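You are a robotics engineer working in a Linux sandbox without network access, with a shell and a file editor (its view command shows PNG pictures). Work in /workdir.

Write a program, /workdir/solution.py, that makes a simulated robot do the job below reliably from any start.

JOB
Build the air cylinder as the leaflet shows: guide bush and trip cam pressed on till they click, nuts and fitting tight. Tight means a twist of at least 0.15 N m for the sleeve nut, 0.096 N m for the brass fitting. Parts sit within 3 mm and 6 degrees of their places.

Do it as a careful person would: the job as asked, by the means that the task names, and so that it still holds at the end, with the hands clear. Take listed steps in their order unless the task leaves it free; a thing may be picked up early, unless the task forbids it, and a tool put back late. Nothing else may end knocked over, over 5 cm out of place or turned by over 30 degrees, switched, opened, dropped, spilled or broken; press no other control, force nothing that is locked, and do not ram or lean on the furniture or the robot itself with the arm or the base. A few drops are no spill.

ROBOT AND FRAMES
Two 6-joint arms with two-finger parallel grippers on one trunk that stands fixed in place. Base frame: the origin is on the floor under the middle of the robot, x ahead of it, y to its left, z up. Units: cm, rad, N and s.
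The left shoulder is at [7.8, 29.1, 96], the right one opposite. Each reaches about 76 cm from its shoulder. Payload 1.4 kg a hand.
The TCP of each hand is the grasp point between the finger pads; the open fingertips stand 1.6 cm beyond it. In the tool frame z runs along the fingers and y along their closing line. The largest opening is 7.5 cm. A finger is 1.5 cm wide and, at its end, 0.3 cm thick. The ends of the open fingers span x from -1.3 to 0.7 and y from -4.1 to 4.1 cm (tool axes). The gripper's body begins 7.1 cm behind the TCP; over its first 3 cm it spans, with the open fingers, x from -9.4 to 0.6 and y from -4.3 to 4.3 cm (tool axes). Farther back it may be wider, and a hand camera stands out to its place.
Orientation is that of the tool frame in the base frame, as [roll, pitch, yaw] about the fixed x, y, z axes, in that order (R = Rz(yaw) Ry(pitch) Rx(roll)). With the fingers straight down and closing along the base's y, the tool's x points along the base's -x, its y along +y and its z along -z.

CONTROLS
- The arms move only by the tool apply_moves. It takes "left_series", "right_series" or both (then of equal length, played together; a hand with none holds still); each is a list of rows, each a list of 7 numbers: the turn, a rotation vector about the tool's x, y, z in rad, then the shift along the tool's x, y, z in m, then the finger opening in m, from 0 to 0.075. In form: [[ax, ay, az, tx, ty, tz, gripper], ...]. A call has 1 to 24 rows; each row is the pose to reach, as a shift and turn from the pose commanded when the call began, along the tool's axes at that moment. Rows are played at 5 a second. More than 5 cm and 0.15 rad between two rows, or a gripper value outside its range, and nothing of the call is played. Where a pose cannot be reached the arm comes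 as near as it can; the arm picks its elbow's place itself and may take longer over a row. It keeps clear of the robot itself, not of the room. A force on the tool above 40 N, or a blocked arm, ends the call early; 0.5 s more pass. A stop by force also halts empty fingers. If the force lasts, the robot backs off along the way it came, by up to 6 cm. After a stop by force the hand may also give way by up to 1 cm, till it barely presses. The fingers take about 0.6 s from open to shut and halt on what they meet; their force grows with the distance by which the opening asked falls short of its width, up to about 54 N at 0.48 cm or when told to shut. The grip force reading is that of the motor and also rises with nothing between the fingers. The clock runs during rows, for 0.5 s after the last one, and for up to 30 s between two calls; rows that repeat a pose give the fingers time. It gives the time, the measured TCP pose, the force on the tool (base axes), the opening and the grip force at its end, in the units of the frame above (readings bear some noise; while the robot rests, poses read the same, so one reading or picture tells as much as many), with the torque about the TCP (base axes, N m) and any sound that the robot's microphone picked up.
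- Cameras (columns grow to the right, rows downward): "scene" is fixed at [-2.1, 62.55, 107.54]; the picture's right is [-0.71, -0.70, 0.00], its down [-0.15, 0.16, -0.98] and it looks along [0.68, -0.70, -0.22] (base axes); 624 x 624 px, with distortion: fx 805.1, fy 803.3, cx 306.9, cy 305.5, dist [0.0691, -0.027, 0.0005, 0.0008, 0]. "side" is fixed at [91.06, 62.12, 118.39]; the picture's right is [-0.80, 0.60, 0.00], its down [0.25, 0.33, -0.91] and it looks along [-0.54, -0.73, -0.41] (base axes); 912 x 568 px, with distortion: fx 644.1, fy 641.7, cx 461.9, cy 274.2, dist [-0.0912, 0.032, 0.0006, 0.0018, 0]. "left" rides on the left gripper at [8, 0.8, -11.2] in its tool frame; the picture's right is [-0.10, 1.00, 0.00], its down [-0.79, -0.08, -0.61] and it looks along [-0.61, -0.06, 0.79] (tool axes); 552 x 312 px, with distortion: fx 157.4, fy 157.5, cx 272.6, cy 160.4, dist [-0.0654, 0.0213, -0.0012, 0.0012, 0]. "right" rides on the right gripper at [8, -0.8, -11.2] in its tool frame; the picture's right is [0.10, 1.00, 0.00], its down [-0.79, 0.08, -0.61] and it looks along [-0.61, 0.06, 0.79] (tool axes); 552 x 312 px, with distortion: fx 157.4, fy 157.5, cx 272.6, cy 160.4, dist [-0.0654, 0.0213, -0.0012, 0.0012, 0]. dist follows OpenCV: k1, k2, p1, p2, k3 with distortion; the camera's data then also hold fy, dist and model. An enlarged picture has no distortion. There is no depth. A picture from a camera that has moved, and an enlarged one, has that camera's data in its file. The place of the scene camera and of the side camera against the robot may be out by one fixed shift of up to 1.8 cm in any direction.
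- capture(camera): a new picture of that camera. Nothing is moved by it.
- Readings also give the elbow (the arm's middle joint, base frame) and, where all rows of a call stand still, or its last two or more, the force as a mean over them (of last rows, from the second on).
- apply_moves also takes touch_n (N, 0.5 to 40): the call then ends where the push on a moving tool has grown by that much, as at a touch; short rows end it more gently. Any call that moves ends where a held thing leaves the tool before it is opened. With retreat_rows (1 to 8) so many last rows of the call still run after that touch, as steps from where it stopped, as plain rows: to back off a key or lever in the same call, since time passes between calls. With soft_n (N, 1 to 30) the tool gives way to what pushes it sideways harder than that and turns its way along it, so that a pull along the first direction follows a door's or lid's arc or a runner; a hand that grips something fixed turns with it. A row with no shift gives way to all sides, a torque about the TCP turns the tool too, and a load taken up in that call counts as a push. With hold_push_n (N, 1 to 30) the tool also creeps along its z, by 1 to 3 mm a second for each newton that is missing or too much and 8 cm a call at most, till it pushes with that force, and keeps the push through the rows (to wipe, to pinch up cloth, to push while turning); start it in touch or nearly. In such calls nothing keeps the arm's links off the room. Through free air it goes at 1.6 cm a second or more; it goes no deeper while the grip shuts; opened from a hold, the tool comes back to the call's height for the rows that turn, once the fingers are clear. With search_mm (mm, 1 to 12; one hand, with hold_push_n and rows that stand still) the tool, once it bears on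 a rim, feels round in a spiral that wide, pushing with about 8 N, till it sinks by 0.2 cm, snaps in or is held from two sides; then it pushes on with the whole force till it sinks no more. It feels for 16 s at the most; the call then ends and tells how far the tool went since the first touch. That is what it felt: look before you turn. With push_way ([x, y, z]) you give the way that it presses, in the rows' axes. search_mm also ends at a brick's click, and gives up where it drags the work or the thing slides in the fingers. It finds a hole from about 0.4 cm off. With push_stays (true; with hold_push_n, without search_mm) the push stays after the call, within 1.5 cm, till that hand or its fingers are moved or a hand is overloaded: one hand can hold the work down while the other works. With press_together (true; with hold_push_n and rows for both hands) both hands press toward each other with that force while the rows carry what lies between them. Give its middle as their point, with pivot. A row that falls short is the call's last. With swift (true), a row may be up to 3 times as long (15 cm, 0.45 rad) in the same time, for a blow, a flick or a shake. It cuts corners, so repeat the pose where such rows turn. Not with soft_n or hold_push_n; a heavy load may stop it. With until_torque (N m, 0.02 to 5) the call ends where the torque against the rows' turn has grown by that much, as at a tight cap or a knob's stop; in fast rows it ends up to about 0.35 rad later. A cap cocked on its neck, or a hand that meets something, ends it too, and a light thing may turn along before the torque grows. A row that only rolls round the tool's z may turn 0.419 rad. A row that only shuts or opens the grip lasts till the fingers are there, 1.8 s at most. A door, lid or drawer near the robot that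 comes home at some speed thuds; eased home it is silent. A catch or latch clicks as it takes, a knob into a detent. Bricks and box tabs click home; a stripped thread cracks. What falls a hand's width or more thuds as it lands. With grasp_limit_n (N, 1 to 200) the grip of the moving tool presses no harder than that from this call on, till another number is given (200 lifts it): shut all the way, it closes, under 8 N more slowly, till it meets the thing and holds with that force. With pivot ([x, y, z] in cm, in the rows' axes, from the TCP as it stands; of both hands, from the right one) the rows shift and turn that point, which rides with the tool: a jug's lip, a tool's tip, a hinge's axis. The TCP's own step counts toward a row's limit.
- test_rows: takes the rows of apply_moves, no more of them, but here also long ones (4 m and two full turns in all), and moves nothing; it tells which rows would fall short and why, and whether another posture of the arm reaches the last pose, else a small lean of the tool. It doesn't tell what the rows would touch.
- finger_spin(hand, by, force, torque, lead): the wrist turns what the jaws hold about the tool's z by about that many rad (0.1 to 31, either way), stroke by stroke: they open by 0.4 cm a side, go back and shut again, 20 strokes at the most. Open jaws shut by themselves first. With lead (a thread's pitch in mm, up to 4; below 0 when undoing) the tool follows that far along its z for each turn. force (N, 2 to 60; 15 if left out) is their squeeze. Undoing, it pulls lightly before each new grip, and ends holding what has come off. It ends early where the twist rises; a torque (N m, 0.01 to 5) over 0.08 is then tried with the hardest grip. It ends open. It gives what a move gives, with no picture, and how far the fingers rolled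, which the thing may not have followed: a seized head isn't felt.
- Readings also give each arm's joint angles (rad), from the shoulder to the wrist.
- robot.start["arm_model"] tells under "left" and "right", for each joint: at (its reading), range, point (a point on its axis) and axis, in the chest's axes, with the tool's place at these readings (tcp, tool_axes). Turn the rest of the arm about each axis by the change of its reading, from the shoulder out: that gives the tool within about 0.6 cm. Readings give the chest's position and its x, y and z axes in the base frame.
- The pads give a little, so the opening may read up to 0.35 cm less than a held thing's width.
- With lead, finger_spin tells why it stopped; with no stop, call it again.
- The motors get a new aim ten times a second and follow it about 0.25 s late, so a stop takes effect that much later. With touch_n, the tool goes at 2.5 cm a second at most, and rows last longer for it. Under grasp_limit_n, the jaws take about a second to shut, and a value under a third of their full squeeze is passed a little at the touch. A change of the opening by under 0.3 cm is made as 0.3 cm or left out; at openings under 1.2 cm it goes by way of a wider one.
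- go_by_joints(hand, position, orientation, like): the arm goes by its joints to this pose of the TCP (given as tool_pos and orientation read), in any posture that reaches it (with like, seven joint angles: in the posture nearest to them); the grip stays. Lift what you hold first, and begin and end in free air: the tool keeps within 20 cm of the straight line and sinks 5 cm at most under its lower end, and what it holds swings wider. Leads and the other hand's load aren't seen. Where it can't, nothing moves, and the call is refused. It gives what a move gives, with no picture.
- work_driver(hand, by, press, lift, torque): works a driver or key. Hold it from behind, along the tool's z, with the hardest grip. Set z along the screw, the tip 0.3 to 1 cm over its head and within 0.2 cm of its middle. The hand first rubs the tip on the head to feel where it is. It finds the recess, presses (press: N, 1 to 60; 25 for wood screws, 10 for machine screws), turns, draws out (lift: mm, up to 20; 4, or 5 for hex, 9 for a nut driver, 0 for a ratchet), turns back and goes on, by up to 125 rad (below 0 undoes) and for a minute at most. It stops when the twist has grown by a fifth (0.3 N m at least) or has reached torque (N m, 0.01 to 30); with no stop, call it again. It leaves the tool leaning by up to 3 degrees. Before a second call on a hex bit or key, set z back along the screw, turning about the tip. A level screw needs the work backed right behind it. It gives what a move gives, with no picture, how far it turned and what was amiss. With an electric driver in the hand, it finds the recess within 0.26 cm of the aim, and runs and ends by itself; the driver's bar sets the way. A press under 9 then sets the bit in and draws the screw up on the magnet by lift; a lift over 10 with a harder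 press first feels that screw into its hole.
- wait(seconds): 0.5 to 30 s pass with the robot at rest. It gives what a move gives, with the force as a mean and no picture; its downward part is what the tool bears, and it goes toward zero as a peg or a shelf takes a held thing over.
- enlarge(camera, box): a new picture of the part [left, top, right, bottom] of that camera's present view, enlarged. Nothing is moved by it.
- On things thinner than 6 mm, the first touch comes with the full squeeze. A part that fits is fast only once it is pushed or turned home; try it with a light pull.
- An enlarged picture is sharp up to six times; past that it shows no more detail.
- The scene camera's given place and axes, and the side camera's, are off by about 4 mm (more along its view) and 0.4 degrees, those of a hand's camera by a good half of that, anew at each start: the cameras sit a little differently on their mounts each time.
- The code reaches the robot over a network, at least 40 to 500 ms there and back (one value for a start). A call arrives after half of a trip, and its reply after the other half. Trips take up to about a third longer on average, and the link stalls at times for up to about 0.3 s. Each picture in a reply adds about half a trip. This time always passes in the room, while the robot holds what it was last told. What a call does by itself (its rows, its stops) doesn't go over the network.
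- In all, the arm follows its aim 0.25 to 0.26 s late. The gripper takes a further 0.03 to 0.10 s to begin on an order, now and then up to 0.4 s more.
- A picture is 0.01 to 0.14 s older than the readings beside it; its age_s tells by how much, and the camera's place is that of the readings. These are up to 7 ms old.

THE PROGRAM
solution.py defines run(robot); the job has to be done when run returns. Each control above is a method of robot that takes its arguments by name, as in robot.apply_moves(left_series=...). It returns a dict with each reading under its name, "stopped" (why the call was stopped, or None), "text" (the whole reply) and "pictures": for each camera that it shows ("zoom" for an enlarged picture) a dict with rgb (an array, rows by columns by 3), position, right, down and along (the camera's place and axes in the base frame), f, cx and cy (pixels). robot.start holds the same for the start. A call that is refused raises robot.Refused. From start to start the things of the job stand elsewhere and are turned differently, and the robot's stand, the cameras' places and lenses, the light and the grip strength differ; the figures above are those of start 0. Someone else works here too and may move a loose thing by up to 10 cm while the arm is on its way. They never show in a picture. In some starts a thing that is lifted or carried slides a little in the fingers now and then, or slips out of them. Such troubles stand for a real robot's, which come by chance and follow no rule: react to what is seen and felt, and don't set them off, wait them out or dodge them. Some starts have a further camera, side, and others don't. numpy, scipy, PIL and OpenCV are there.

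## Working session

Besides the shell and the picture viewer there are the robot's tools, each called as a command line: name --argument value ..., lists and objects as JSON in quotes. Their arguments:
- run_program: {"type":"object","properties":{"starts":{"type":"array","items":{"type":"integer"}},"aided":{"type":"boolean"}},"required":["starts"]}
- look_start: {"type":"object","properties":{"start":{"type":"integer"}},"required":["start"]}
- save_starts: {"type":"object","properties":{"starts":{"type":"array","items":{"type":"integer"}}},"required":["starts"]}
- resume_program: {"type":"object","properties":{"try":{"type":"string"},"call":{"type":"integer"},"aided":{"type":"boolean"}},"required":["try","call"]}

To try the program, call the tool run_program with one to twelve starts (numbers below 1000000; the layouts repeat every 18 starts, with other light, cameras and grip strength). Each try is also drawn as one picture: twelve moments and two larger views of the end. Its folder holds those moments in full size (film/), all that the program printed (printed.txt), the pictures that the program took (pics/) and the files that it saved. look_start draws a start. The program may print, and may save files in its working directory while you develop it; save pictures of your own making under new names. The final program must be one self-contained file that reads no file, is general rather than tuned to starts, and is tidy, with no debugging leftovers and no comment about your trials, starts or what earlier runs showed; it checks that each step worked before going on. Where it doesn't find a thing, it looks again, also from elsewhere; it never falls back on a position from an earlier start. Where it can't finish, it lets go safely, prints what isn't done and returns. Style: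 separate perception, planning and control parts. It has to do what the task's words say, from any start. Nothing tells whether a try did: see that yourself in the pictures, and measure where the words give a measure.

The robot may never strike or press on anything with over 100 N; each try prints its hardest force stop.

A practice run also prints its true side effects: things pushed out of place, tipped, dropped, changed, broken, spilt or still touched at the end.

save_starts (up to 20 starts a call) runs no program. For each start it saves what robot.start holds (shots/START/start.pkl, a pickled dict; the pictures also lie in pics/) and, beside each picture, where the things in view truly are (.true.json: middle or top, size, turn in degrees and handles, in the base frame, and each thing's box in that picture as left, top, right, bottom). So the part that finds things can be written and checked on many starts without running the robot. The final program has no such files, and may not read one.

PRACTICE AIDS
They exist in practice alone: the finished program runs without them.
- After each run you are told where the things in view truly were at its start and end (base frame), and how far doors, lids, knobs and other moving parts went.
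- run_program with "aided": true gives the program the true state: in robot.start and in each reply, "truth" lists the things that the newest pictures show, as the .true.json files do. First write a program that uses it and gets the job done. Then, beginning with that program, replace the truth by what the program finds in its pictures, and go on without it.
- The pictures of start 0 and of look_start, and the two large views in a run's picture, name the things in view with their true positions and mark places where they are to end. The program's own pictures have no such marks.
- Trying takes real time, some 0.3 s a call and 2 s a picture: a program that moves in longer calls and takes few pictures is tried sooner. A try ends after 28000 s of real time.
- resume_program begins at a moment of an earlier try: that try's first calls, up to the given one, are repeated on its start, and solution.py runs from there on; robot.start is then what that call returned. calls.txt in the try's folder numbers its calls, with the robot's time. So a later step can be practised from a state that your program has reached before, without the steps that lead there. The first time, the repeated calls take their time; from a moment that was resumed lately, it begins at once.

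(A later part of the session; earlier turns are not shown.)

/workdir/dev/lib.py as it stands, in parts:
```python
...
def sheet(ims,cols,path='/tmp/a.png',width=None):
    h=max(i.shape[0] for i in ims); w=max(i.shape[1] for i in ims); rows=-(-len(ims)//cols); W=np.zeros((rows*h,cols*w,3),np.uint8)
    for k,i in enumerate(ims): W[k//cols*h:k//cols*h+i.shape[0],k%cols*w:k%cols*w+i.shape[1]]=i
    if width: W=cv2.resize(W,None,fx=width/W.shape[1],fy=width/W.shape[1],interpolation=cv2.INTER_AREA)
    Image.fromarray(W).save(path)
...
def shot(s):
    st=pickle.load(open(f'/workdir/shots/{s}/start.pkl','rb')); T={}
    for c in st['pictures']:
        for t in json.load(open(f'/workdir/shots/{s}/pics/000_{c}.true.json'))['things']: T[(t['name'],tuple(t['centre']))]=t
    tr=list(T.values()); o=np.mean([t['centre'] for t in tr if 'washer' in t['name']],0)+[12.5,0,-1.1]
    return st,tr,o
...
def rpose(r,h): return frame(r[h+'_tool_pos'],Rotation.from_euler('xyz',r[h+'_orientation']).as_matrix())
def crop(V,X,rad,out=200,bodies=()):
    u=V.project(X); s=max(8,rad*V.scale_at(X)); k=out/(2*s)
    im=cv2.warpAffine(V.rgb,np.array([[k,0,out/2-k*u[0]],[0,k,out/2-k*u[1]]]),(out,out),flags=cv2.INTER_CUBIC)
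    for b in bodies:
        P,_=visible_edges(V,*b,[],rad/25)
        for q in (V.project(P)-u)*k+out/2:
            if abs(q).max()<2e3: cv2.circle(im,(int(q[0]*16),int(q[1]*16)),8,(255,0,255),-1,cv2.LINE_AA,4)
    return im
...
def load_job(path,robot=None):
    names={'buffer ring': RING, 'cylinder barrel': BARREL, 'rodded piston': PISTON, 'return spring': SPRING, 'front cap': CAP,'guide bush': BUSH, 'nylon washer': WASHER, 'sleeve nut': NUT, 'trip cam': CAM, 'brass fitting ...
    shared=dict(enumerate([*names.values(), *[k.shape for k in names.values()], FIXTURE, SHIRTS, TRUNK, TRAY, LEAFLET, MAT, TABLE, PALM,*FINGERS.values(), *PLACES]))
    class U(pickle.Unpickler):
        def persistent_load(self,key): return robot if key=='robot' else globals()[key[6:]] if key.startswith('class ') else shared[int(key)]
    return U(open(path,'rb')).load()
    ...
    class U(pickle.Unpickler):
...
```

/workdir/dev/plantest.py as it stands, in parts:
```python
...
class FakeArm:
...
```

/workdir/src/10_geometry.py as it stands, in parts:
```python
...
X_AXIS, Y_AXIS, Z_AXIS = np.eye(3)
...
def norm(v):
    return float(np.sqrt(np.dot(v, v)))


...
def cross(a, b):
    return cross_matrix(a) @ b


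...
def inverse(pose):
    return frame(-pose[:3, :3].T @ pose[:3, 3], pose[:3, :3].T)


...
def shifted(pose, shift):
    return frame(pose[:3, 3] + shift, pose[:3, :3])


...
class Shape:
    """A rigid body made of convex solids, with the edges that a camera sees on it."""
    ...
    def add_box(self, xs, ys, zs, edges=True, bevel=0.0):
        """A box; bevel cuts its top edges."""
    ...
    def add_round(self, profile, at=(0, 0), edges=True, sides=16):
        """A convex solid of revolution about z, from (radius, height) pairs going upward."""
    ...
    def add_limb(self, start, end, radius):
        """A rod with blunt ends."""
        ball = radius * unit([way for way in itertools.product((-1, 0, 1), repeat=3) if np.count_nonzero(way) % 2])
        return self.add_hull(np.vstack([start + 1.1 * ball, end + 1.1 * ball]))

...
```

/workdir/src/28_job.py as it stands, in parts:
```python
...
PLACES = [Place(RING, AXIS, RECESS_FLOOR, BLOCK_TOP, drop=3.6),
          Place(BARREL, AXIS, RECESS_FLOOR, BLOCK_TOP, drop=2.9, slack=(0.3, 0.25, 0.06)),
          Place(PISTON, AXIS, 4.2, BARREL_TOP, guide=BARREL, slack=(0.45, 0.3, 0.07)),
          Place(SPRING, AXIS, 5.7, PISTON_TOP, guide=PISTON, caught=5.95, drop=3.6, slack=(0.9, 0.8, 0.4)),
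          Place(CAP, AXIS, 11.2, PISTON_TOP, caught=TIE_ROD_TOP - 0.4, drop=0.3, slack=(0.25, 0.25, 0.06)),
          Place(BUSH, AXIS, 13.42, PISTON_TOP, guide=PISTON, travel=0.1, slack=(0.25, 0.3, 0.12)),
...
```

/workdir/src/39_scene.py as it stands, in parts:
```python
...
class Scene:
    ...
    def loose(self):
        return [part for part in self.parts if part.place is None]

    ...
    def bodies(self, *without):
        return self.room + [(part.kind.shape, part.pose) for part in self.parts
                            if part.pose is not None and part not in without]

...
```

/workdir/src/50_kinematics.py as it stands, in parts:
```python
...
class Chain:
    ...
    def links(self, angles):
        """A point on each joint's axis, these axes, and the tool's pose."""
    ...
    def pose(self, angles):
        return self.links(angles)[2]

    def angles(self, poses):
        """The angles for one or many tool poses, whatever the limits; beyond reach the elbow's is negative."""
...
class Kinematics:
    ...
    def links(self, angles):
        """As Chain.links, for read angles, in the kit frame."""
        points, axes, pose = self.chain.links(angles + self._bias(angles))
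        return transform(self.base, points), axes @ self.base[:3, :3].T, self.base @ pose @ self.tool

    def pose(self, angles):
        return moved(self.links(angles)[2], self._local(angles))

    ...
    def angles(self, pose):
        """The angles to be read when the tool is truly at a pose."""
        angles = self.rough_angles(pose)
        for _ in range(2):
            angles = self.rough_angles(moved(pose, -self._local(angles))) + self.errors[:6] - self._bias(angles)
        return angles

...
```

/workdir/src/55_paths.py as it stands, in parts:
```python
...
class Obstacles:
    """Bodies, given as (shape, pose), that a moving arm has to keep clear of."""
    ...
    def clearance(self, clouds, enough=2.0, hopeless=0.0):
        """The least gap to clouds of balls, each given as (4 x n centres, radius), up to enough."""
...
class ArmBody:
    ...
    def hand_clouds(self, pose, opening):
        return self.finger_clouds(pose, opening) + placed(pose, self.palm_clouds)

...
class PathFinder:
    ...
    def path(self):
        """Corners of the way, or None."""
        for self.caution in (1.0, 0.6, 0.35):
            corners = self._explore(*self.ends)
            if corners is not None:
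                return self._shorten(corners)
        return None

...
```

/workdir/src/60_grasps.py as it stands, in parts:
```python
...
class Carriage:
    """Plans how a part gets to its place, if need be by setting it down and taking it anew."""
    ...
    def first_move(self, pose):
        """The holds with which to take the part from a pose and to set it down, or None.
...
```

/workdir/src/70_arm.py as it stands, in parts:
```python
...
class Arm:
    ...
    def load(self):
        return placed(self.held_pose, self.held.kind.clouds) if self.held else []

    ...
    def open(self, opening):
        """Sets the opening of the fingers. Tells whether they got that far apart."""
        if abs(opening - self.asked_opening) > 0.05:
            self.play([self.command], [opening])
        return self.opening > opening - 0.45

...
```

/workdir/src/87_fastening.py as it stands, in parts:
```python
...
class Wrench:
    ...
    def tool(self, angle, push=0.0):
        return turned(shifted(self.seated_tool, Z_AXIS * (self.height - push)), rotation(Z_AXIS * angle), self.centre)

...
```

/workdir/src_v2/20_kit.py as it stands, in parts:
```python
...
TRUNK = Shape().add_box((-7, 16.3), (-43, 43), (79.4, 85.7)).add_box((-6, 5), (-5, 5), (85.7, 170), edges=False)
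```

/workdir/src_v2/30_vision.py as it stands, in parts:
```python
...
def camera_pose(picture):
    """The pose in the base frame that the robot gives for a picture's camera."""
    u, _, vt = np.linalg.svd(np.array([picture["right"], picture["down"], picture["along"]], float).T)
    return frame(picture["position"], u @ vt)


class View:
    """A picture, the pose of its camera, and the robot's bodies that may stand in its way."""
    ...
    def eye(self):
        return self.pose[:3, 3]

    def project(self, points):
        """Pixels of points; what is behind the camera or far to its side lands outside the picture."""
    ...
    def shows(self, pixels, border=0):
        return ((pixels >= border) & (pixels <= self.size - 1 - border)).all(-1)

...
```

```bash
cd /workdir; export OMP_NUM_THREADS=1 OPENBLAS_NUM_THREADS=1; cat dev/lib.py | head -120; cat /tmp/p2.py | head -60; ls runs/024_start39/film runs/024_start39/*.pkl
```

```text
import sys, glob, pickle, json, time, os
from PIL import Image
for _f in sorted(glob.glob('/workdir/src/*.py')): exec(compile(open(_f).read(),_f,'exec'))
np.set_printoptions(precision=3,suppress=True,linewidth=200)
def dots(view,X,im=None,scale=1,col=(255,0,255),r=10):
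    if im is None: im=cv2.resize(view.rgb,None,fx=scale,fy=scale,interpolation=cv2.INTER_CUBIC)
    for u in (view.project(X)+0.5)*scale-0.5:
        if abs(u).max()<5e3: cv2.circle(im,(int(round(u[0]*16)),int(round(u[1]*16))),r,col,-1,cv2.LINE_AA,4)
    return im
def show(view,bodies,scale=1,im=None,col=(255,0,255),px=5,occ=()):
    for b in bodies:
        X,_=visible_edges(view,*b,[o for o in list(bodies)+list(occ) if o is not b],np.clip(px/scale/view.scale_at(b[1][:3,3]),0.04,0.8)); im=dots(view,X,im,scale,col)
    return im
def sheet(ims,cols,path='/tmp/a.png',width=None):
    h=max(i.shape[0] for i in ims); w=max(i.shape[1] for i in ims); rows=-(-len(ims)//cols); W=np.zeros((rows*h,cols*w,3),np.uint8)
    for k,i in enumerate(ims): W[k//cols*h:k//cols*h+i.shape[0],k%cols*w:k%cols*w+i.shape[1]]=i
    if width: W=cv2.resize(W,None,fx=width/W.shape[1],fy=width/W.shape[1],interpolation=cv2.INTER_AREA)
    Image.fromarray(W).save(path)
def label(im,t): cv2.putText(im,str(t),(5,18),0,0.6,(255,255,0),2); return im
def shot(s):
    st=pickle.load(open(f'/workdir/shots/{s}/start.pkl','rb')); T={}
    for c in st['pictures']:
        for t in json.load(open(f'/workdir/shots/{s}/pics/000_{c}.true.json'))['things']: T[(t['name'],tuple(t['centre']))]=t
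    tr=list(T.values()); o=np.mean([t['centre'] for t in tr if 'washer' in t['name']],0)+[12.5,0,-1.1]
    return st,tr,o
KINDS={'buffer ring':RING,'cylinder barrel':BARREL,'rodded piston':PISTON,'return spring':SPRING,'front cap':CAP,'guide bush':BUSH,'nylon washer':WASHER,'sleeve nut':NUT,'trip cam':CAM,'brass fitting':FITTING}
def rpose(r,h): return frame(r[h+'_tool_pos'],Rotation.from_euler('xyz',r[h+'_orientation']).as_matrix())
def crop(V,X,rad,out=200,bodies=()):
    u=V.project(X); s=max(8,rad*V.scale_at(X)); k=out/(2*s)
    im=cv2.warpAffine(V.rgb,np.array([[k,0,out/2-k*u[0]],[0,k,out/2-k*u[1]]]),(out,out),flags=cv2.INTER_CUBIC)
    for b in bodies:
        P,_=visible_edges(V,*b,[],rad/25)
        for q in (V.project(P)-u)*k+out/2:
            if abs(q).max()<2e3: cv2.circle(im,(int(q[0]*16),int(q[1]*16)),8,(255,0,255),-1,cv2.LINE_AA,4)
    return im
def note(*a): print(*a)
def trace_fit(*a): pass
def dict_view(d):
    bl=[]
    for hs,p in d['blockers']:
        s=Shape()
        for h in hs: s.add_hull(h)
        bl.append((s,p))
    return View(d['camera'],d,d['pose'],bl)
def survey(s):
    d=pickle.load(open(glob.glob(f'/workdir/runs/0[01]?_start{s}/survey.pkl')[-1] if s not in(19,31) else f'/workdir/runs/009_start{s}/survey.pkl','rb'))
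    return d,[dict_view(v) for v in d['views']]
def trace_way(c,w): c.log=w
def trace_found(f,found):
    f.log=[(round(float(m),2),p[:3,3].round(1).tolist(),p[:3,2].round(1).tolist()) for p,m in found]; return f.log
def run_pictures(run):
    """call number -> (name, lazy picture)"""
    d=f'/workdir/runs/{run}'; fs=sorted((f for f in glob.glob(d+'/pics/*.json') if not os.path.basename(f).startswith('000')),key=lambda f:int(os.path.basename(f).split('_')[0]))
    ns=[int(l.split()[0]) for l in open(d+'/calls.txt') if l.split()[-1] in('capture','enlarge')]
    assert abs(len(fs)-len(ns))<2,(len(fs),len(ns)); return dict(zip(ns,fs))
def load_picture(f):
    p=json.load(open(f)); p['rgb']=np.array(Image.open(f[:-5]+'.png').convert('RGB')); return p
def load_job(path,robot=None):
    names={'buffer ring': RING, 'cylinder barrel': BARREL, 'rodded piston': PISTON, 'return spring': SPRING, 'front cap': CAP,'guide bush': BUSH, 'nylon washer': WASHER, 'sleeve nut': NUT, 'trip cam': CAM, 'brass fitting': FITTING}
    shared=dict(enumerate([*names.values(), *[k.shape for k in names.values()], FIXTURE, SHIRTS, TRUNK, TRAY, LEAFLET, MAT, TABLE, PALM,*FINGERS.values(), *PLACES]))
    class U(pickle.Unpickler):
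        def persistent_load(self,key): return robot if key=='robot' else globals()[key[6:]] if key.startswith('class ') else shared[int(key)]
    return U(open(path,'rb')).load()
def load_cases(pattern):
    names=list(KINDS.values()); shared=dict(enumerate([*names, *[k.shape for k in names], FIXTURE, SHIRTS, TRUNK, TRAY, LEAFLET, MAT, TABLE, PALM,*FINGERS.values(), *PLACES]))
    class U(pickle.Unpickler):
        def persistent_load(self,key): return globals()[key[6:]] if key.startswith('class ') else shared[int(key)]
    C=[c for f in sorted(glob.glob(f'/workdir/cases/{pattern}.pkl')) for c in U(open(f,'rb')).load()]
    return sorted(C,key=lambda c:(c['run'],c['n']))
def case_views(c):
    vs=[copy.copy(v) for v in c['views']]
    for v in vs: v.rgb=np.array(Image.open(v.file[:-5]+'.png').convert('RGB')); v.tone=16*np.sqrt(v.rgb.astype(np.float32)+4)
    return vs
def truth_of(c,pose=None):
    pose=c['pose'] if pose is None else pose
    return min(c['truth'],key=lambda t:norm(t[0]-pose[:3,3])) if c['truth'] else (np.full(3,np.nan),0,0)
exec(open('/workdir/dev/plantest.py').read().split("def job")[0])
def describe(h):
    g=inverse(h.station.pose)@h.tool; lean=np.degrees(np.arctan2(g[:3,2]@cross(g[:3,1],Z_AXIS),-g[2,2]))
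    return '[%s t%d l%d r%.0f c%.1f at %s tilt %d]'%(h.arm.side[0],np.degrees(np.arccos(-h.tool[2,2])),round(lean),h.rise,h.cost,h.station.pose[:3,3].round(1),np.degrees(np.arccos(h.station.pose[2,2])))
def setup(s,upto):
    st,tr,o=shot(s%18); arms=[FakeArm(st,h,o) for h in('left','right')]
    room=[(FIXTURE,np.eye(4)),(SHIRTS,np.eye(4)),*zip((TRUNK,TRAY,LEAFLET),ROOMS[s])]
    parts=[[KINDS[r[0]],r[1],None] for r in R[s]]
    for i,pl in enumerate(PLACES[:upto+1]):
        p=min((p for p in parts if p[0] is pl.kind and not p[2]),key=lambda p:norm(p[1][:3,3]-pl.pose[:3,3]))
        if i<upto: p[1],p[2]=pl.pose,pl
    return arms,room+[(q[0].shape,q[1]) for q in parts if q is not p],pl,p[1]
if __name__=='__main__':
  arms,bodies,pl,pose=setup(31,5); print(pose, arms[0].kinematics.base[:3,3], bodies[2][1][:3,3])
  rng=np.random.default_rng(0)
  pose=frame((-23.7,23.8,0.15),rotation(X_AXIS*np.pi))
  for i in range(4):
    q=moved(pose,rng.normal(size=6)*[.05,.05,.04,.04,.04,0]*(i>0)); t0=time.time()
    C=Carriage(pl,arms,bodies); h=C.first_move(q)
    print(q[:3,3],q[:3,2],'%.0fs'%(time.time()-t0),h and ' | '.join(describe(a)+' > '+describe(b) for a,b in C.log),flush=True)
runs/024_start39/replies.pkl
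runs/024_start39/state_0_0.pkl
runs/024_start39/state_10_489.pkl
runs/024_start39/state_11_528.pkl
runs/024_start39/state_12_790.pkl
runs/024_start39/state_13_877.pkl
runs/024_start39/state_14_954.pkl
runs/024_start39/state_1_55.pkl
runs/024_start39/state_2_116.pkl
runs/024_start39/state_3_178.pkl
runs/024_start39/state_4_225.pkl
runs/024_start39/state_5_280.pkl
runs/024_start39/state_6_312.pkl
runs/024_start39/state_7_370.pkl
runs/024_start39/state_8_408.pkl
runs/024_start39/state_9_449.pkl
runs/024_start39/survey_594.pkl
runs/024_start39/survey_707.pkl

runs/024_start39/film:
00_0s.png
01_34s.png
02_106s.png
03_189s.png
04_263s.png
05_418s.png
06_606s.png
07_941s.png
08_1065s.png
09_1255s.png
10_1552s.png
11_1741s.png
```

View /workdir/runs/024_start39/film.png

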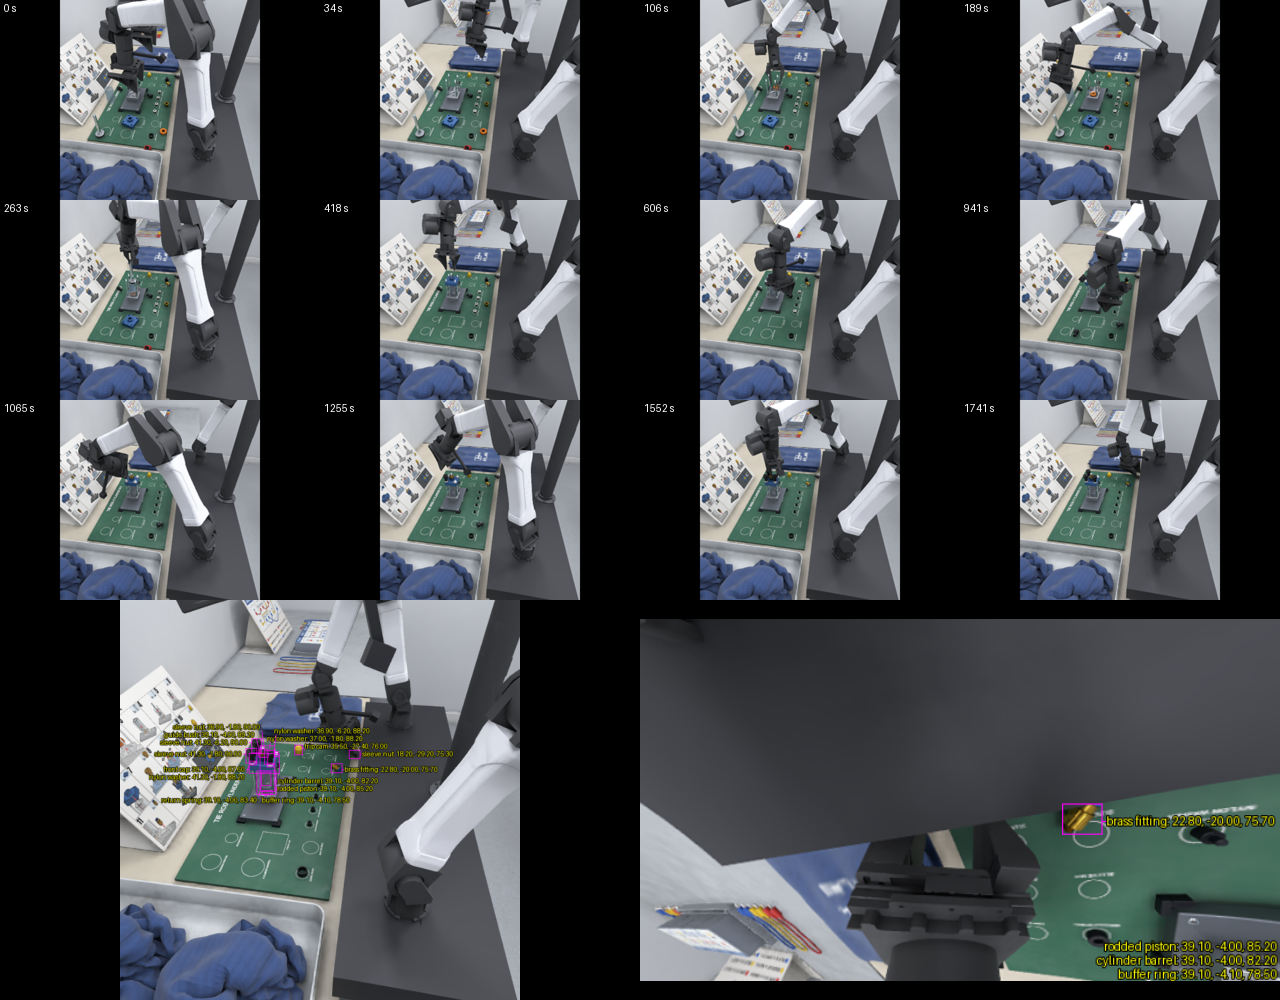

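```bash
cd /workdir; export OMP_NUM_THREADS=1 OPENBLAS_NUM_THREADS=1; cat > /tmp/ped.py <<'E'
exec(open('/workdir/dev/lib.py').read())
st,tr,o=shot(3)
for h in('left','right'): print([(j['point'],j['axis']) for j in st['arm_model'][h]['joints']] if 'joints' in st['arm_model'][h] else st['arm_model'][h])
ims=[]
for cam in('side','scene'):
    p=st['pictures'][cam]; V=View(cam,p,camera_pose(p))
    P=Shape()
    for y in(29.1,-29.1): P.add_round([(4.0,85.7),(4.0,100)],(7.8,y))
    for y in (29.1,-29.1):
        X=np.array([7.8,y,93]); 
        if V.shows(V.project(X)): ims.append(crop(V,X,16,500,[(P,np.eye(4)),(TRUNK,np.eye(4))]))
sheet(ims,2)
E
python3 /tmp/ped.py; sed -n 1,75p src/50_kinematics.py
```

```text
{'at': [0.57002, 0.32585, 0.0, 1.46346, 1.35019, 1.56835, 0.56863], 'range': [[-2.58309, 3.01942], [-1.53589, 2.05949], [0.0, 0.0], [0.03491, 3.05433], [-1.53589, 1.53589], [0.03491, 3.10669], [-2.05949, 2.05949]], 'point': [[6.0, 30.0, -4.09], [7.68, 28.92, 0.0], [7.68, 28.92, 0.0], [14.8, 24.36, 25.01], [36.03, 10.75, 25.55], [39.37, 8.61, 18.16], [36.05, 10.73, 14.62]], 'axis': [[0.0, 0.0, -1.0], [0.5396, 0.8419, 0.0], [0.0, 0.0, 0.0], [0.5396, 0.8419, 0.0], [0.5396, 0.8419, 0.0], [0.8419, -0.5396, 0.002], [-0.0004, 0.0031, 1.0]], 'slides': [False, False, False, False, False, False, False], 'tcp': [31.65, 10.7, 1.52], 'tool_axes': [[-1.0, 0.0014, -0.0004], [0.0014, 1.0, -0.0031], [0.0004, -0.0031, -1.0]]}
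{'at': [0.4592, 0.14556, 0.0, 1.49592, 1.49871, 1.56748, 0.45693], 'range': [[-2.58309, 3.01942], [-1.53589, 2.05949], [0.0, 0.0], [0.03491, 3.05433], [-1.53589, 1.53589], [0.03491, 3.10669], [-2.05949, 2.05949]], 'point': [[6.0, -30.0, -4.09], [7.79, -29.11, 0.0], [7.79, -29.11, 0.0], [11.22, -27.41, 26.12], [33.51, -16.39, 30.37], [37.06, -14.64, 22.98], [33.52, -16.38, 19.44]], 'axis': [[0.0, 0.0, 1.0], [-0.4432, 0.8964, 0.0], [0.0, 0.0, 0.0], [-0.4432, 0.8964, 0.0], [-0.4432, 0.8964, 0.0], [-0.8964, -0.4432, -0.0014], [-0.0003, 0.0036, -1.0]], 'slides': [False, False, False, False, False, False, False], 'tcp': [29.12, -16.34, 6.35], 'tool_axes': [[-1.0, -0.0022, 0.0003], [-0.0022, 1.0, 0.0036], [-0.0003, 0.0036, -1.0]]}

# =============================================================================================
# Planning: the arms' kinematics
# =============================================================================================

class Chain:
    """Nominal kinematics of one arm in the base frame.

    Its six angles are azimuth, shoulder, elbow, wrist pitch, wrist yaw and roll; the last two are
    zero when the tool lies in the arm's plane with its x toward the robot.
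    """

    def __init__(self, model, chest):
        foot, shoulder, _, elbow, wrist, on_yaw, on_roll = np.array(model["point"], float)
        at, axes = np.array(model["at"], float), np.array(model["axis"], float)
        radial = unit((shoulder - foot) * [1, 1, 0])
        self.base = chest + [foot[0], foot[1], shoulder[2]]
        self.offset = (shoulder - foot) @ radial
        self.upper, self.fore = norm(elbow - shoulder), norm(wrist - elbow)
        self.crank = at[1] + at[3] - np.arctan2((wrist - elbow) @ radial, (wrist - elbow)[2])
        hub = on_roll + axes[6] * ((on_yaw - on_roll) @ axes[6])
        self.neck = norm(hub - wrist)
        self.tcp = np.array(model["tool_axes"], float) @ (np.array(model["tcp"], float) - hub)
        limits = np.array(model["range"], float)[[0, 1, 3, 4, 5, 6]]
        limits[0] = sorted(limits[0] * np.sign(axes[0][2]))
        limits[4] -= limits[4].mean()
        limits[2, 0] = self.crank + 0.3
        self.low, self.high = limits.T

    def links(self, angles):
        """A point on each joint's axis, these axes, and the tool's pose."""
        radial, lateral = heading(angles[0]), heading(angles[0] + np.pi / 2)
        leans = np.cumsum(angles[1:4]) - [0, self.crank, 0]
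        ways = np.outer(np.sin(leans), radial) + np.outer(np.cos(leans), Z_AXIS)
        shoulder = self.base + self.offset * radial
        elbow, wrist, hub = shoulder + np.cumsum(ways * [[self.upper], [self.fore], [self.neck]], 0)
        inward = cross(lateral, ways[2])
        axes = np.array([inward, lateral, ways[2]]).T @ rotation(X_AXIS * angles[4]) @ rotation(Z_AXIS * angles[5])
        return (np.array([self.base, shoulder, elbow, wrist, hub, hub]),
                np.array([Z_AXIS, lateral, lateral, lateral, inward, axes[:, 2]]), frame(hub + axes @ self.tcp, axes))

    def pose(self, angles):
        return self.links(angles)[2]

    def angles(self, poses):
        """The angles for one or many tool poses, whatever the limits; beyond reach the elbow's is negative."""
        x, y, z = poses[..., :3, 0], poses[..., :3, 1], poses[..., :3, 2]
        hub = poses[..., :3, 3] - poses[..., :3, :3] @ self.tcp - self.base
        azimuth = np.arctan2(hub[..., 1], hub[..., 0])
        cos, sin = np.cos(azimuth), np.sin(azimuth)
        pitch = np.arctan2(z[..., 0] * cos + z[..., 1] * sin, z[..., 2]) % (2 * np.pi)
        yaw = np.arcsin(np.clip(z[..., 0] * sin - z[..., 1] * cos, -1, 1))
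        inward = np.stack([np.cos(pitch) * cos, np.cos(pitch) * sin, -np.sin(pitch)], -1)
        roll = np.arctan2(-(y * inward).sum(-1), (x * inward).sum(-1))
        out = np.hypot(hub[..., 0], hub[..., 1]) - self.offset - self.neck * np.sin(pitch)
        up = hub[..., 2] - self.neck * np.cos(pitch)
        cosine = (out * out + up * up - self.upper ** 2 - self.fore ** 2) / (2 * self.upper * self.fore)
        bend = np.arccos(np.clip(cosine, -1, 1))
        shoulder = np.arctan2(out, up) - np.arctan2(self.fore * np.sin(bend), self.upper + self.fore * np.cos(bend))
        elbow = bend + self.crank
        return np.stack([azimuth, shoulder, np.where(cosine < 1, elbow, -cosine), pitch - shoulder - elbow, yaw, roll], -1)

    def leeway(self, angles):
        """How far the angles are from their limits."""
        return np.minimum(angles - self.low, self.high - angles).min(-1)


class Kinematics:
    """Where an arm's tool truly is in the kit frame, learnt from what the hand's camera sees.

    Each joint has four errors: an offset, a sag under the hand's weight, a play that this weight takes
    up, and a fault of scale. Then come a shift and turn of the arm's base, and of the tool. What the last
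    sighting leaves unexplained is kept as a local correction that fades with the distance from that posture.
    """
```

View /tmp/a.png

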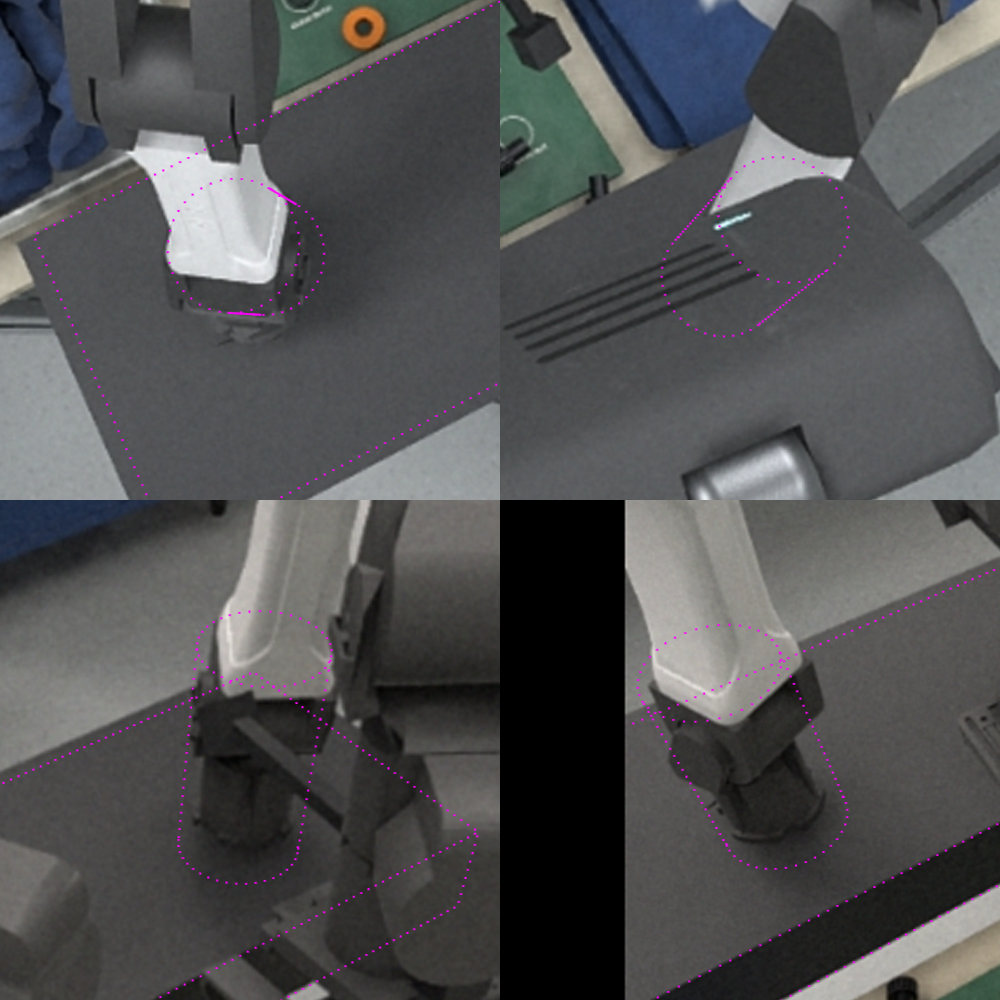

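```bash
cd /workdir; export OMP_NUM_THREADS=1 OPENBLAS_NUM_THREADS=1; cat > /tmp/ped2.py <<'E'
exec(open('/workdir/dev/lib.py').read())
exec(open('/workdir/dev/plantest.py').read().split("def job")[0])
st,tr,o=shot(3); arms={h:FakeArm(st,h,np.zeros(3)) for h in('left','right')}
P=Shape()
for y in(1,-1): P.add_round([(4.0,85.7),(4.0,101)],(7.8,29.1*y))
OP,OT=Obstacles([(P,np.eye(4))]),Obstacles([(TRUNK,np.eye(4))])
for d in sorted(glob.glob('/workdir/runs/02[0-9]_*')+glob.glob('/workdir/runs/01[5-9]_*')):
    if not os.path.exists(d+'/replies.pkl'): continue
    f=open(d+'/replies.pkl','rb'); low=[9,9,9]; shown=0
    while True:
        try: n,c,args,r,cmd=pickle.load(f)
        except Exception: break
        if c!='apply_moves': continue
        h='left' if 'left_series' in args else 'right'; a=arms[h]; p=rpose(r,h)
        why=next((str(v) for k,v in r.items() if 'out of reach' in k),'')
        if p[0,3]>32 and not why: continue
        q=a.chain.angles(p); cl=a.body.hand_clouds(p,r[h+'_grip_width'])
        pts=a.kinematics.links(q)[0]; U=Obstacles([(Shape().add_limb(pts[1],pts[2],4.2) or None,np.eye(4))])
        g=[OP.clearance(cl,9,-9),OT.clearance(cl,9,-9),U.clearance(cl,9,-9)]
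        if why or (min(g)<0.3): 
            if shown<14: print(d[-11:],n,h[0],p[:3,3].round(1),'ped %.1f trunk %.1f upper %.1f'%tuple(g),'cam-trunk %.1f'%OT.clearance(cl[-2:-1],9,-9),why[:80],(r['stopped'] or '')[:30])
            shown+=1
        else: low=np.minimum(low,g)
    if min(low)<3: print(d[-11:],'least ok',np.round(low,1))
E
python3 /tmp/ped2.py
```

```text
/023_start1 202 l [18.6 21.9 79. ] ped -0.1 trunk 0.6 upper 0.5 cam-trunk 4.5  
/023_start1 207 l [18.7 21.9 76.6] ped 0.1 trunk 0.7 upper 2.5 cam-trunk 2.3  
/023_start1 208 l [18.7 22.  76.6] ped 0.2 trunk 0.9 upper 2.5 cam-trunk 2.3  
/023_start1 566 l [17.7 -1.9 87.4] ped 9.0 trunk 0.3 upper 9.0 cam-trunk 5.2 row 10 (row 10: the arm would meet the robot's body; short by 0.5 cm and 0.0 rad 
/023_start1 least ok [0.3 0.6 0.7]
/023_start4 65 r [28.8 20.7 79.8] ped 6.2 trunk -0.1 upper 9.0 cam-trunk 6.0 row 13 (row 13: the arm would meet the robot's body; short by 0.8 cm and 0.0 rad 
/023_start4 least ok [6.3 1.  8.7]
/023_start7 least ok [5.5 0.7 3. ]
024_start39 961 r [ 17.7 -28.7  87. ] ped 1.6 trunk 0.3 upper 2.2 cam-trunk 9.0 row 11 (row 11: the arm would meet the robot's body; short by 0.5 cm and 0.0 rad 
024_start39 963 r [ 18.  -28.8  79.3] ped 1.6 trunk 0.2 upper 2.5 cam-trunk 4.4 row 10 (row 10: the arm would meet the robot's body; short by 0.5 cm and 0.017 r 
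024_start39 964 r [ 17.9 -28.8  78.7] ped 1.7 trunk 0.3 upper 2.7 cam-trunk 3.9  
024_start39 969 r [ 17.7 -28.8  77.1] ped 1.6 trunk 0.2 upper 3.1 cam-trunk 2.6  stopped in row 6 (right hand):
024_start39 970 r [ 17.8 -28.8  78.6] ped 1.7 trunk 0.2 upper 2.7 cam-trunk 3.7  
024_start39 971 r [ 17.8 -28.8  78.6] ped 1.7 trunk 0.3 upper 2.7 cam-trunk 3.7  
024_start39 976 r [ 17.7 -28.8  77.1] ped 1.5 trunk 0.2 upper 3.1 cam-trunk 2.5  stopped in row 6 (right hand):
024_start39 977 r [ 17.7 -28.8  78.3] ped 1.5 trunk 0.2 upper 2.8 cam-trunk 3.5 row 2 (row 2: the arm would meet the robot's body; short by 0.3 cm and 0.0 rad) 
024_start39 978 r [ 17.8 -28.8  78.3] ped 1.5 trunk 0.2 upper 2.8 cam-trunk 3.5 row 1 (row 1: the arm would meet the robot's body; short by 0.6 cm and 0.0 rad) 
024_start39 979 r [ 17.8 -28.8  78.3] ped 1.5 trunk 0.2 upper 2.8 cam-trunk 3.5 row 1 (row 1: the arm would meet the robot's body; short by 0.5 cm and 0.0 rad) 
024_start39 980 r [ 17.8 -28.8  78.3] ped 1.6 trunk 0.2 upper 2.8 cam-trunk 3.5 row 1 (row 1: the arm would meet the robot's body; short by 0.6 cm and 0.0 rad) 
024_start39 981 r [ 17.8 -28.8  78.3] ped 1.6 trunk 0.2 upper 2.8 cam-trunk 3.5 row 1 (row 1: the arm would meet the robot's body; short by 0.5 cm and 0.0 rad) 
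024_start39 982 r [ 17.8 -28.8  78.3] ped 1.6 trunk 0.2 upper 2.8 cam-trunk 3.5 row 1 (row 1: the arm would meet the robot's body; short by 0.5 cm and 0.0 rad) 
024_start39 983 r [ 17.8 -28.8  78.3] ped 1.6 trunk 0.2 upper 2.8 cam-trunk 3.5 row 1 (row 1: the arm would meet the robot's body; short by 0.5 cm and 0.0 rad) 
024_start39 least ok [2.5 1.2 2.6]
024_start45 357 r [29.9 20.3 87.3] ped 9.0 trunk -0.1 upper 9.0 cam-trunk -0.1 row 12 (row 12: the arm would meet the robot's body; short by 0.7 cm and 0.0 rad 
024_start45 359 r [30.4 20.8 81.5] ped 6.0 trunk 0.3 upper 9.0 cam-trunk 5.8  
024_start45 364 r [30.3 20.9 79. ] ped 5.9 trunk 0.3 upper 9.0 cam-trunk 5.9  
024_start45 365 r [30.4 20.8 79. ] ped 5.9 trunk 0.3 upper 9.0 cam-trunk 5.9  
024_start45 366 r [30.4 20.8 79. ] ped 6.0 trunk 0.3 upper 9.0 cam-trunk 5.9  
024_start45 367 r [30.3 20.9 78.9] ped 5.8 trunk 0.2 upper 9.0 cam-trunk 5.8  
024_start45 368 r [30.3 20.9 78.9] ped 5.8 trunk 0.2 upper 9.0 cam-trunk 5.9  
024_start45 369 r [30.3 20.8 81. ] ped 5.9 trunk 0.3 upper 9.0 cam-trunk 5.9  
024_start45 868 l [48.7 -0.2 92.4] ped 9.0 trunk 9.0 upper 9.0 cam-trunk 9.0 row 1 (row 1: the arm can't take that pose from this posture; short by 0.3 cm an 
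024_start45 877 l [48.4  0.  92.5] ped 9.0 trunk 9.0 upper 9.0 cam-trunk 9.0 row 2 (row 2: the arm can't take that pose from this posture; short by 0.9 cm an 
024_start45 880 l [48.8 -0.3 92.4] ped 9.0 trunk 9.0 upper 9.0 cam-trunk 9.0 row 2 (row 2: the arm can't take that pose from this posture; short by 1.1 cm an 
024_start45 885 l [48.   0.  91.6] ped 9.0 trunk 9.0 upper 9.0 cam-trunk 9.0 row 2 (row 2: the arm can't take that pose from this posture; short by 1.0 cm an 
024_start45 least ok [8.4 1.8 9. ]
024_start48 least ok [9.  1.7 9. ]
024_start51 411 l [ 46.2   6.2 104.9] ped 9.0 trunk 9.0 upper 9.0 cam-trunk 9.0 row 6 (row 6: joint 4 at its end (1 is at the shoulder); short by 0.5 cm and 0.0 
024_start51 least ok [5.8 2.2 3.9]
```

```bash
cd /workdir; export OMP_NUM_THREADS=1 OPENBLAS_NUM_THREADS=1; cat > /tmp/ped3.py <<'E'
exec(open('/workdir/dev/lib.py').read())
import resource
def describe(h):
    g=inverse(h.station.pose)@h.tool; lean=np.degrees(np.arctan2(g[:3,2]@cross(g[:3,1],Z_AXIS),-g[2,2]))
    a=h.arm; q=a.kinematics.angles(h.tool)
    gs=[Obstacles([(TRUNK,np.eye(4))]).clearance(a.body.hand_clouds(a.chain.pose(a.kinematics.angles(shifted(h.tool,Z_AXIS*r))),h.opening),9,-9) for r in np.linspace(0,h.rise,8)]
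    return '[%s t%d l%d r%.0f c%.1f at %s tilt %d z %s gap %.1f]'%(h.arm.side[0],np.degrees(np.arccos(-h.tool[2,2])),round(lean),h.rise,h.cost,h.station.pose[:3,3].round(1),np.degrees(np.arccos(h.station.pose[2,2])),h.tool[:3,2].round(1),min(gs))
def note(*a): pass
job=load_job(sys.argv[1]); sc=job.scene; place=PLACES[int(sys.argv[2])-1]
part=min([p for p in sc.loose() if p.kind is place.kind],key=lambda p:norm(p.pose[:3,3]-place.pose[:3,3])); print(part.pose, sc.room[2][1][:3,3], job.surveyor.kit_origin)
for m in eval(sys.argv[3]):
    K=Shape().add_box((-7-m,16.3+m),(-43,43),(79.4-m,85.7+m))
    for y in(1,-1): K.add_round([(4.0,85.7),(4.0,101)],(7.8,29.1*y))
    t0=time.time(); C=Carriage(place,job.rig.arms,sc.bodies(part)+[(K,sc.room[2][1])]); h=C.first_move(part.pose)
    print(m,'%.0fs'%(time.time()-t0),resource.getrusage(resource.RUSAGE_SELF).ru_maxrss//1000,'MB',h and ' | '.join(describe(a)+' > '+describe(b) for a,b in C.log),flush=True)
E
python3 /tmp/ped3.py runs/024_start39/state_14_954.pkl 14 "(0,0.5,0.9,1.3)" & python3 /tmp/ped3.py runs/024_start38/state_11_476.pkl 11 "(0,)"; wait; tail -n 5 runs/024_start38/log.txt runs/024_start50/log.txt runs/024_start62/log.txt| cut -c1-200
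```

```text
==> runs/024_start38/log.txt <==
1901  900 #489 PLAN sleeve nut 4.5 [l t52 l-40 r4 c0.8 at [13.7  6.8  1.5]] [l t50 l-40 r2 c0.2 at [-16.  -22.5   1.1]]
1905  907 #490 travel left 2 q [-0.138  1.341  0.536  0.622  0.656  0.953] lag [ 0.5   -0.089  1.115 -0.009 -0.029 -0.007]
1908  907 #492 hand left doubt 0.16 share 0.34 found 84 [ 0.042 -0.001 -0.015 -0.001  0.001  0.   ]
1910  907 #493 lying sleeve nut merit 0.64 [ 0.302 -0.105 -0.15   0.017  0.007 -0.016] | at [14.03  6.67  1.09] tilt 89.9 | true [12.9  6.9  1.1] tilt 90
1910  907 #493 misfit sleeve nut 63.54 

==> runs/024_start50/log.txt <==
 672  198 #144 held barrel merit 1.10 n 675 [ 0.004  0.001 -0.002 -0.002 -0.001  0.003] | at [-0.13 -0.02 10.28] tilt 0.9 | true [-0.1 -0.1 10.3] tilt 0
 672  198 #144 insert 0 miss [-0.159 -0.08  -0.019] tilt 0.02 F [0.8, 0.1, 0.0]
 678  204 #149 hand right doubt 0.21 share 0.80 found 1029 [ 0.01  -0.013 -0.045  0.001  0.001 -0.001]
 679  204 #150 lying barrel merit 1.16 [ 0.021 -0.264 -0.271  0.017  0.002 -0.   ] | at [ 0.02 -0.26  7.13] tilt 1.0 | true [0.  0.  7.4] tilt 0
 679  204 #150 misfit barrel 1.08 

==> runs/024_start62/log.txt <==
3409 1242 #745 lying sleeve nut merit 0.71 [-1.295  0.504 -1.315 -0.499 -0.204  0.003] | at [ 1.71 -0.18 12.37] tilt 30.4 | true [ 2.2  2.2 15.1] tilt 0
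3417 1255 #748 travel right 2 q [-0.029  0.677  1.288  1.075 -0.89   1.722] lag [-0.11   0.114 -0.325 -0.002 -0.003  0.004]
3421 1255 #751 hand right doubt 0.18 share 0.67 found 622 [ 0.035  0.108 -0.013 -0.     0.002  0.003]
3422 1255 #751 lying sleeve nut merit 0.40 [ 0.221  0.087  0.048  0.018  0.101 -0.05 ] | at [ 1.93 -0.1  12.42] tilt 27.8 | true [ 2.2  2.2 15.1] tilt 0
3423 1258 #752 misfit sleeve nut 12.27 Traceback (most recent call last):
  File "/tmp/ped3.py", line 9, in <module>
    job=load_job(sys.argv[1]); sc=job.scene; place=PLACES[int(sys.argv[2])-1]
                                  ^^^^^^^^^
AttributeError: 'tuple' object has no attribute 'scene'
Traceback (most recent call last):
  File "/tmp/ped3.py", line 9, in <module>
    job=load_job(sys.argv[1]); sc=job.scene; place=PLACES[int(sys.argv[2])-1]
                                  ^^^^^^^^^
AttributeError: 'tuple' object has no attribute 'scene'
```

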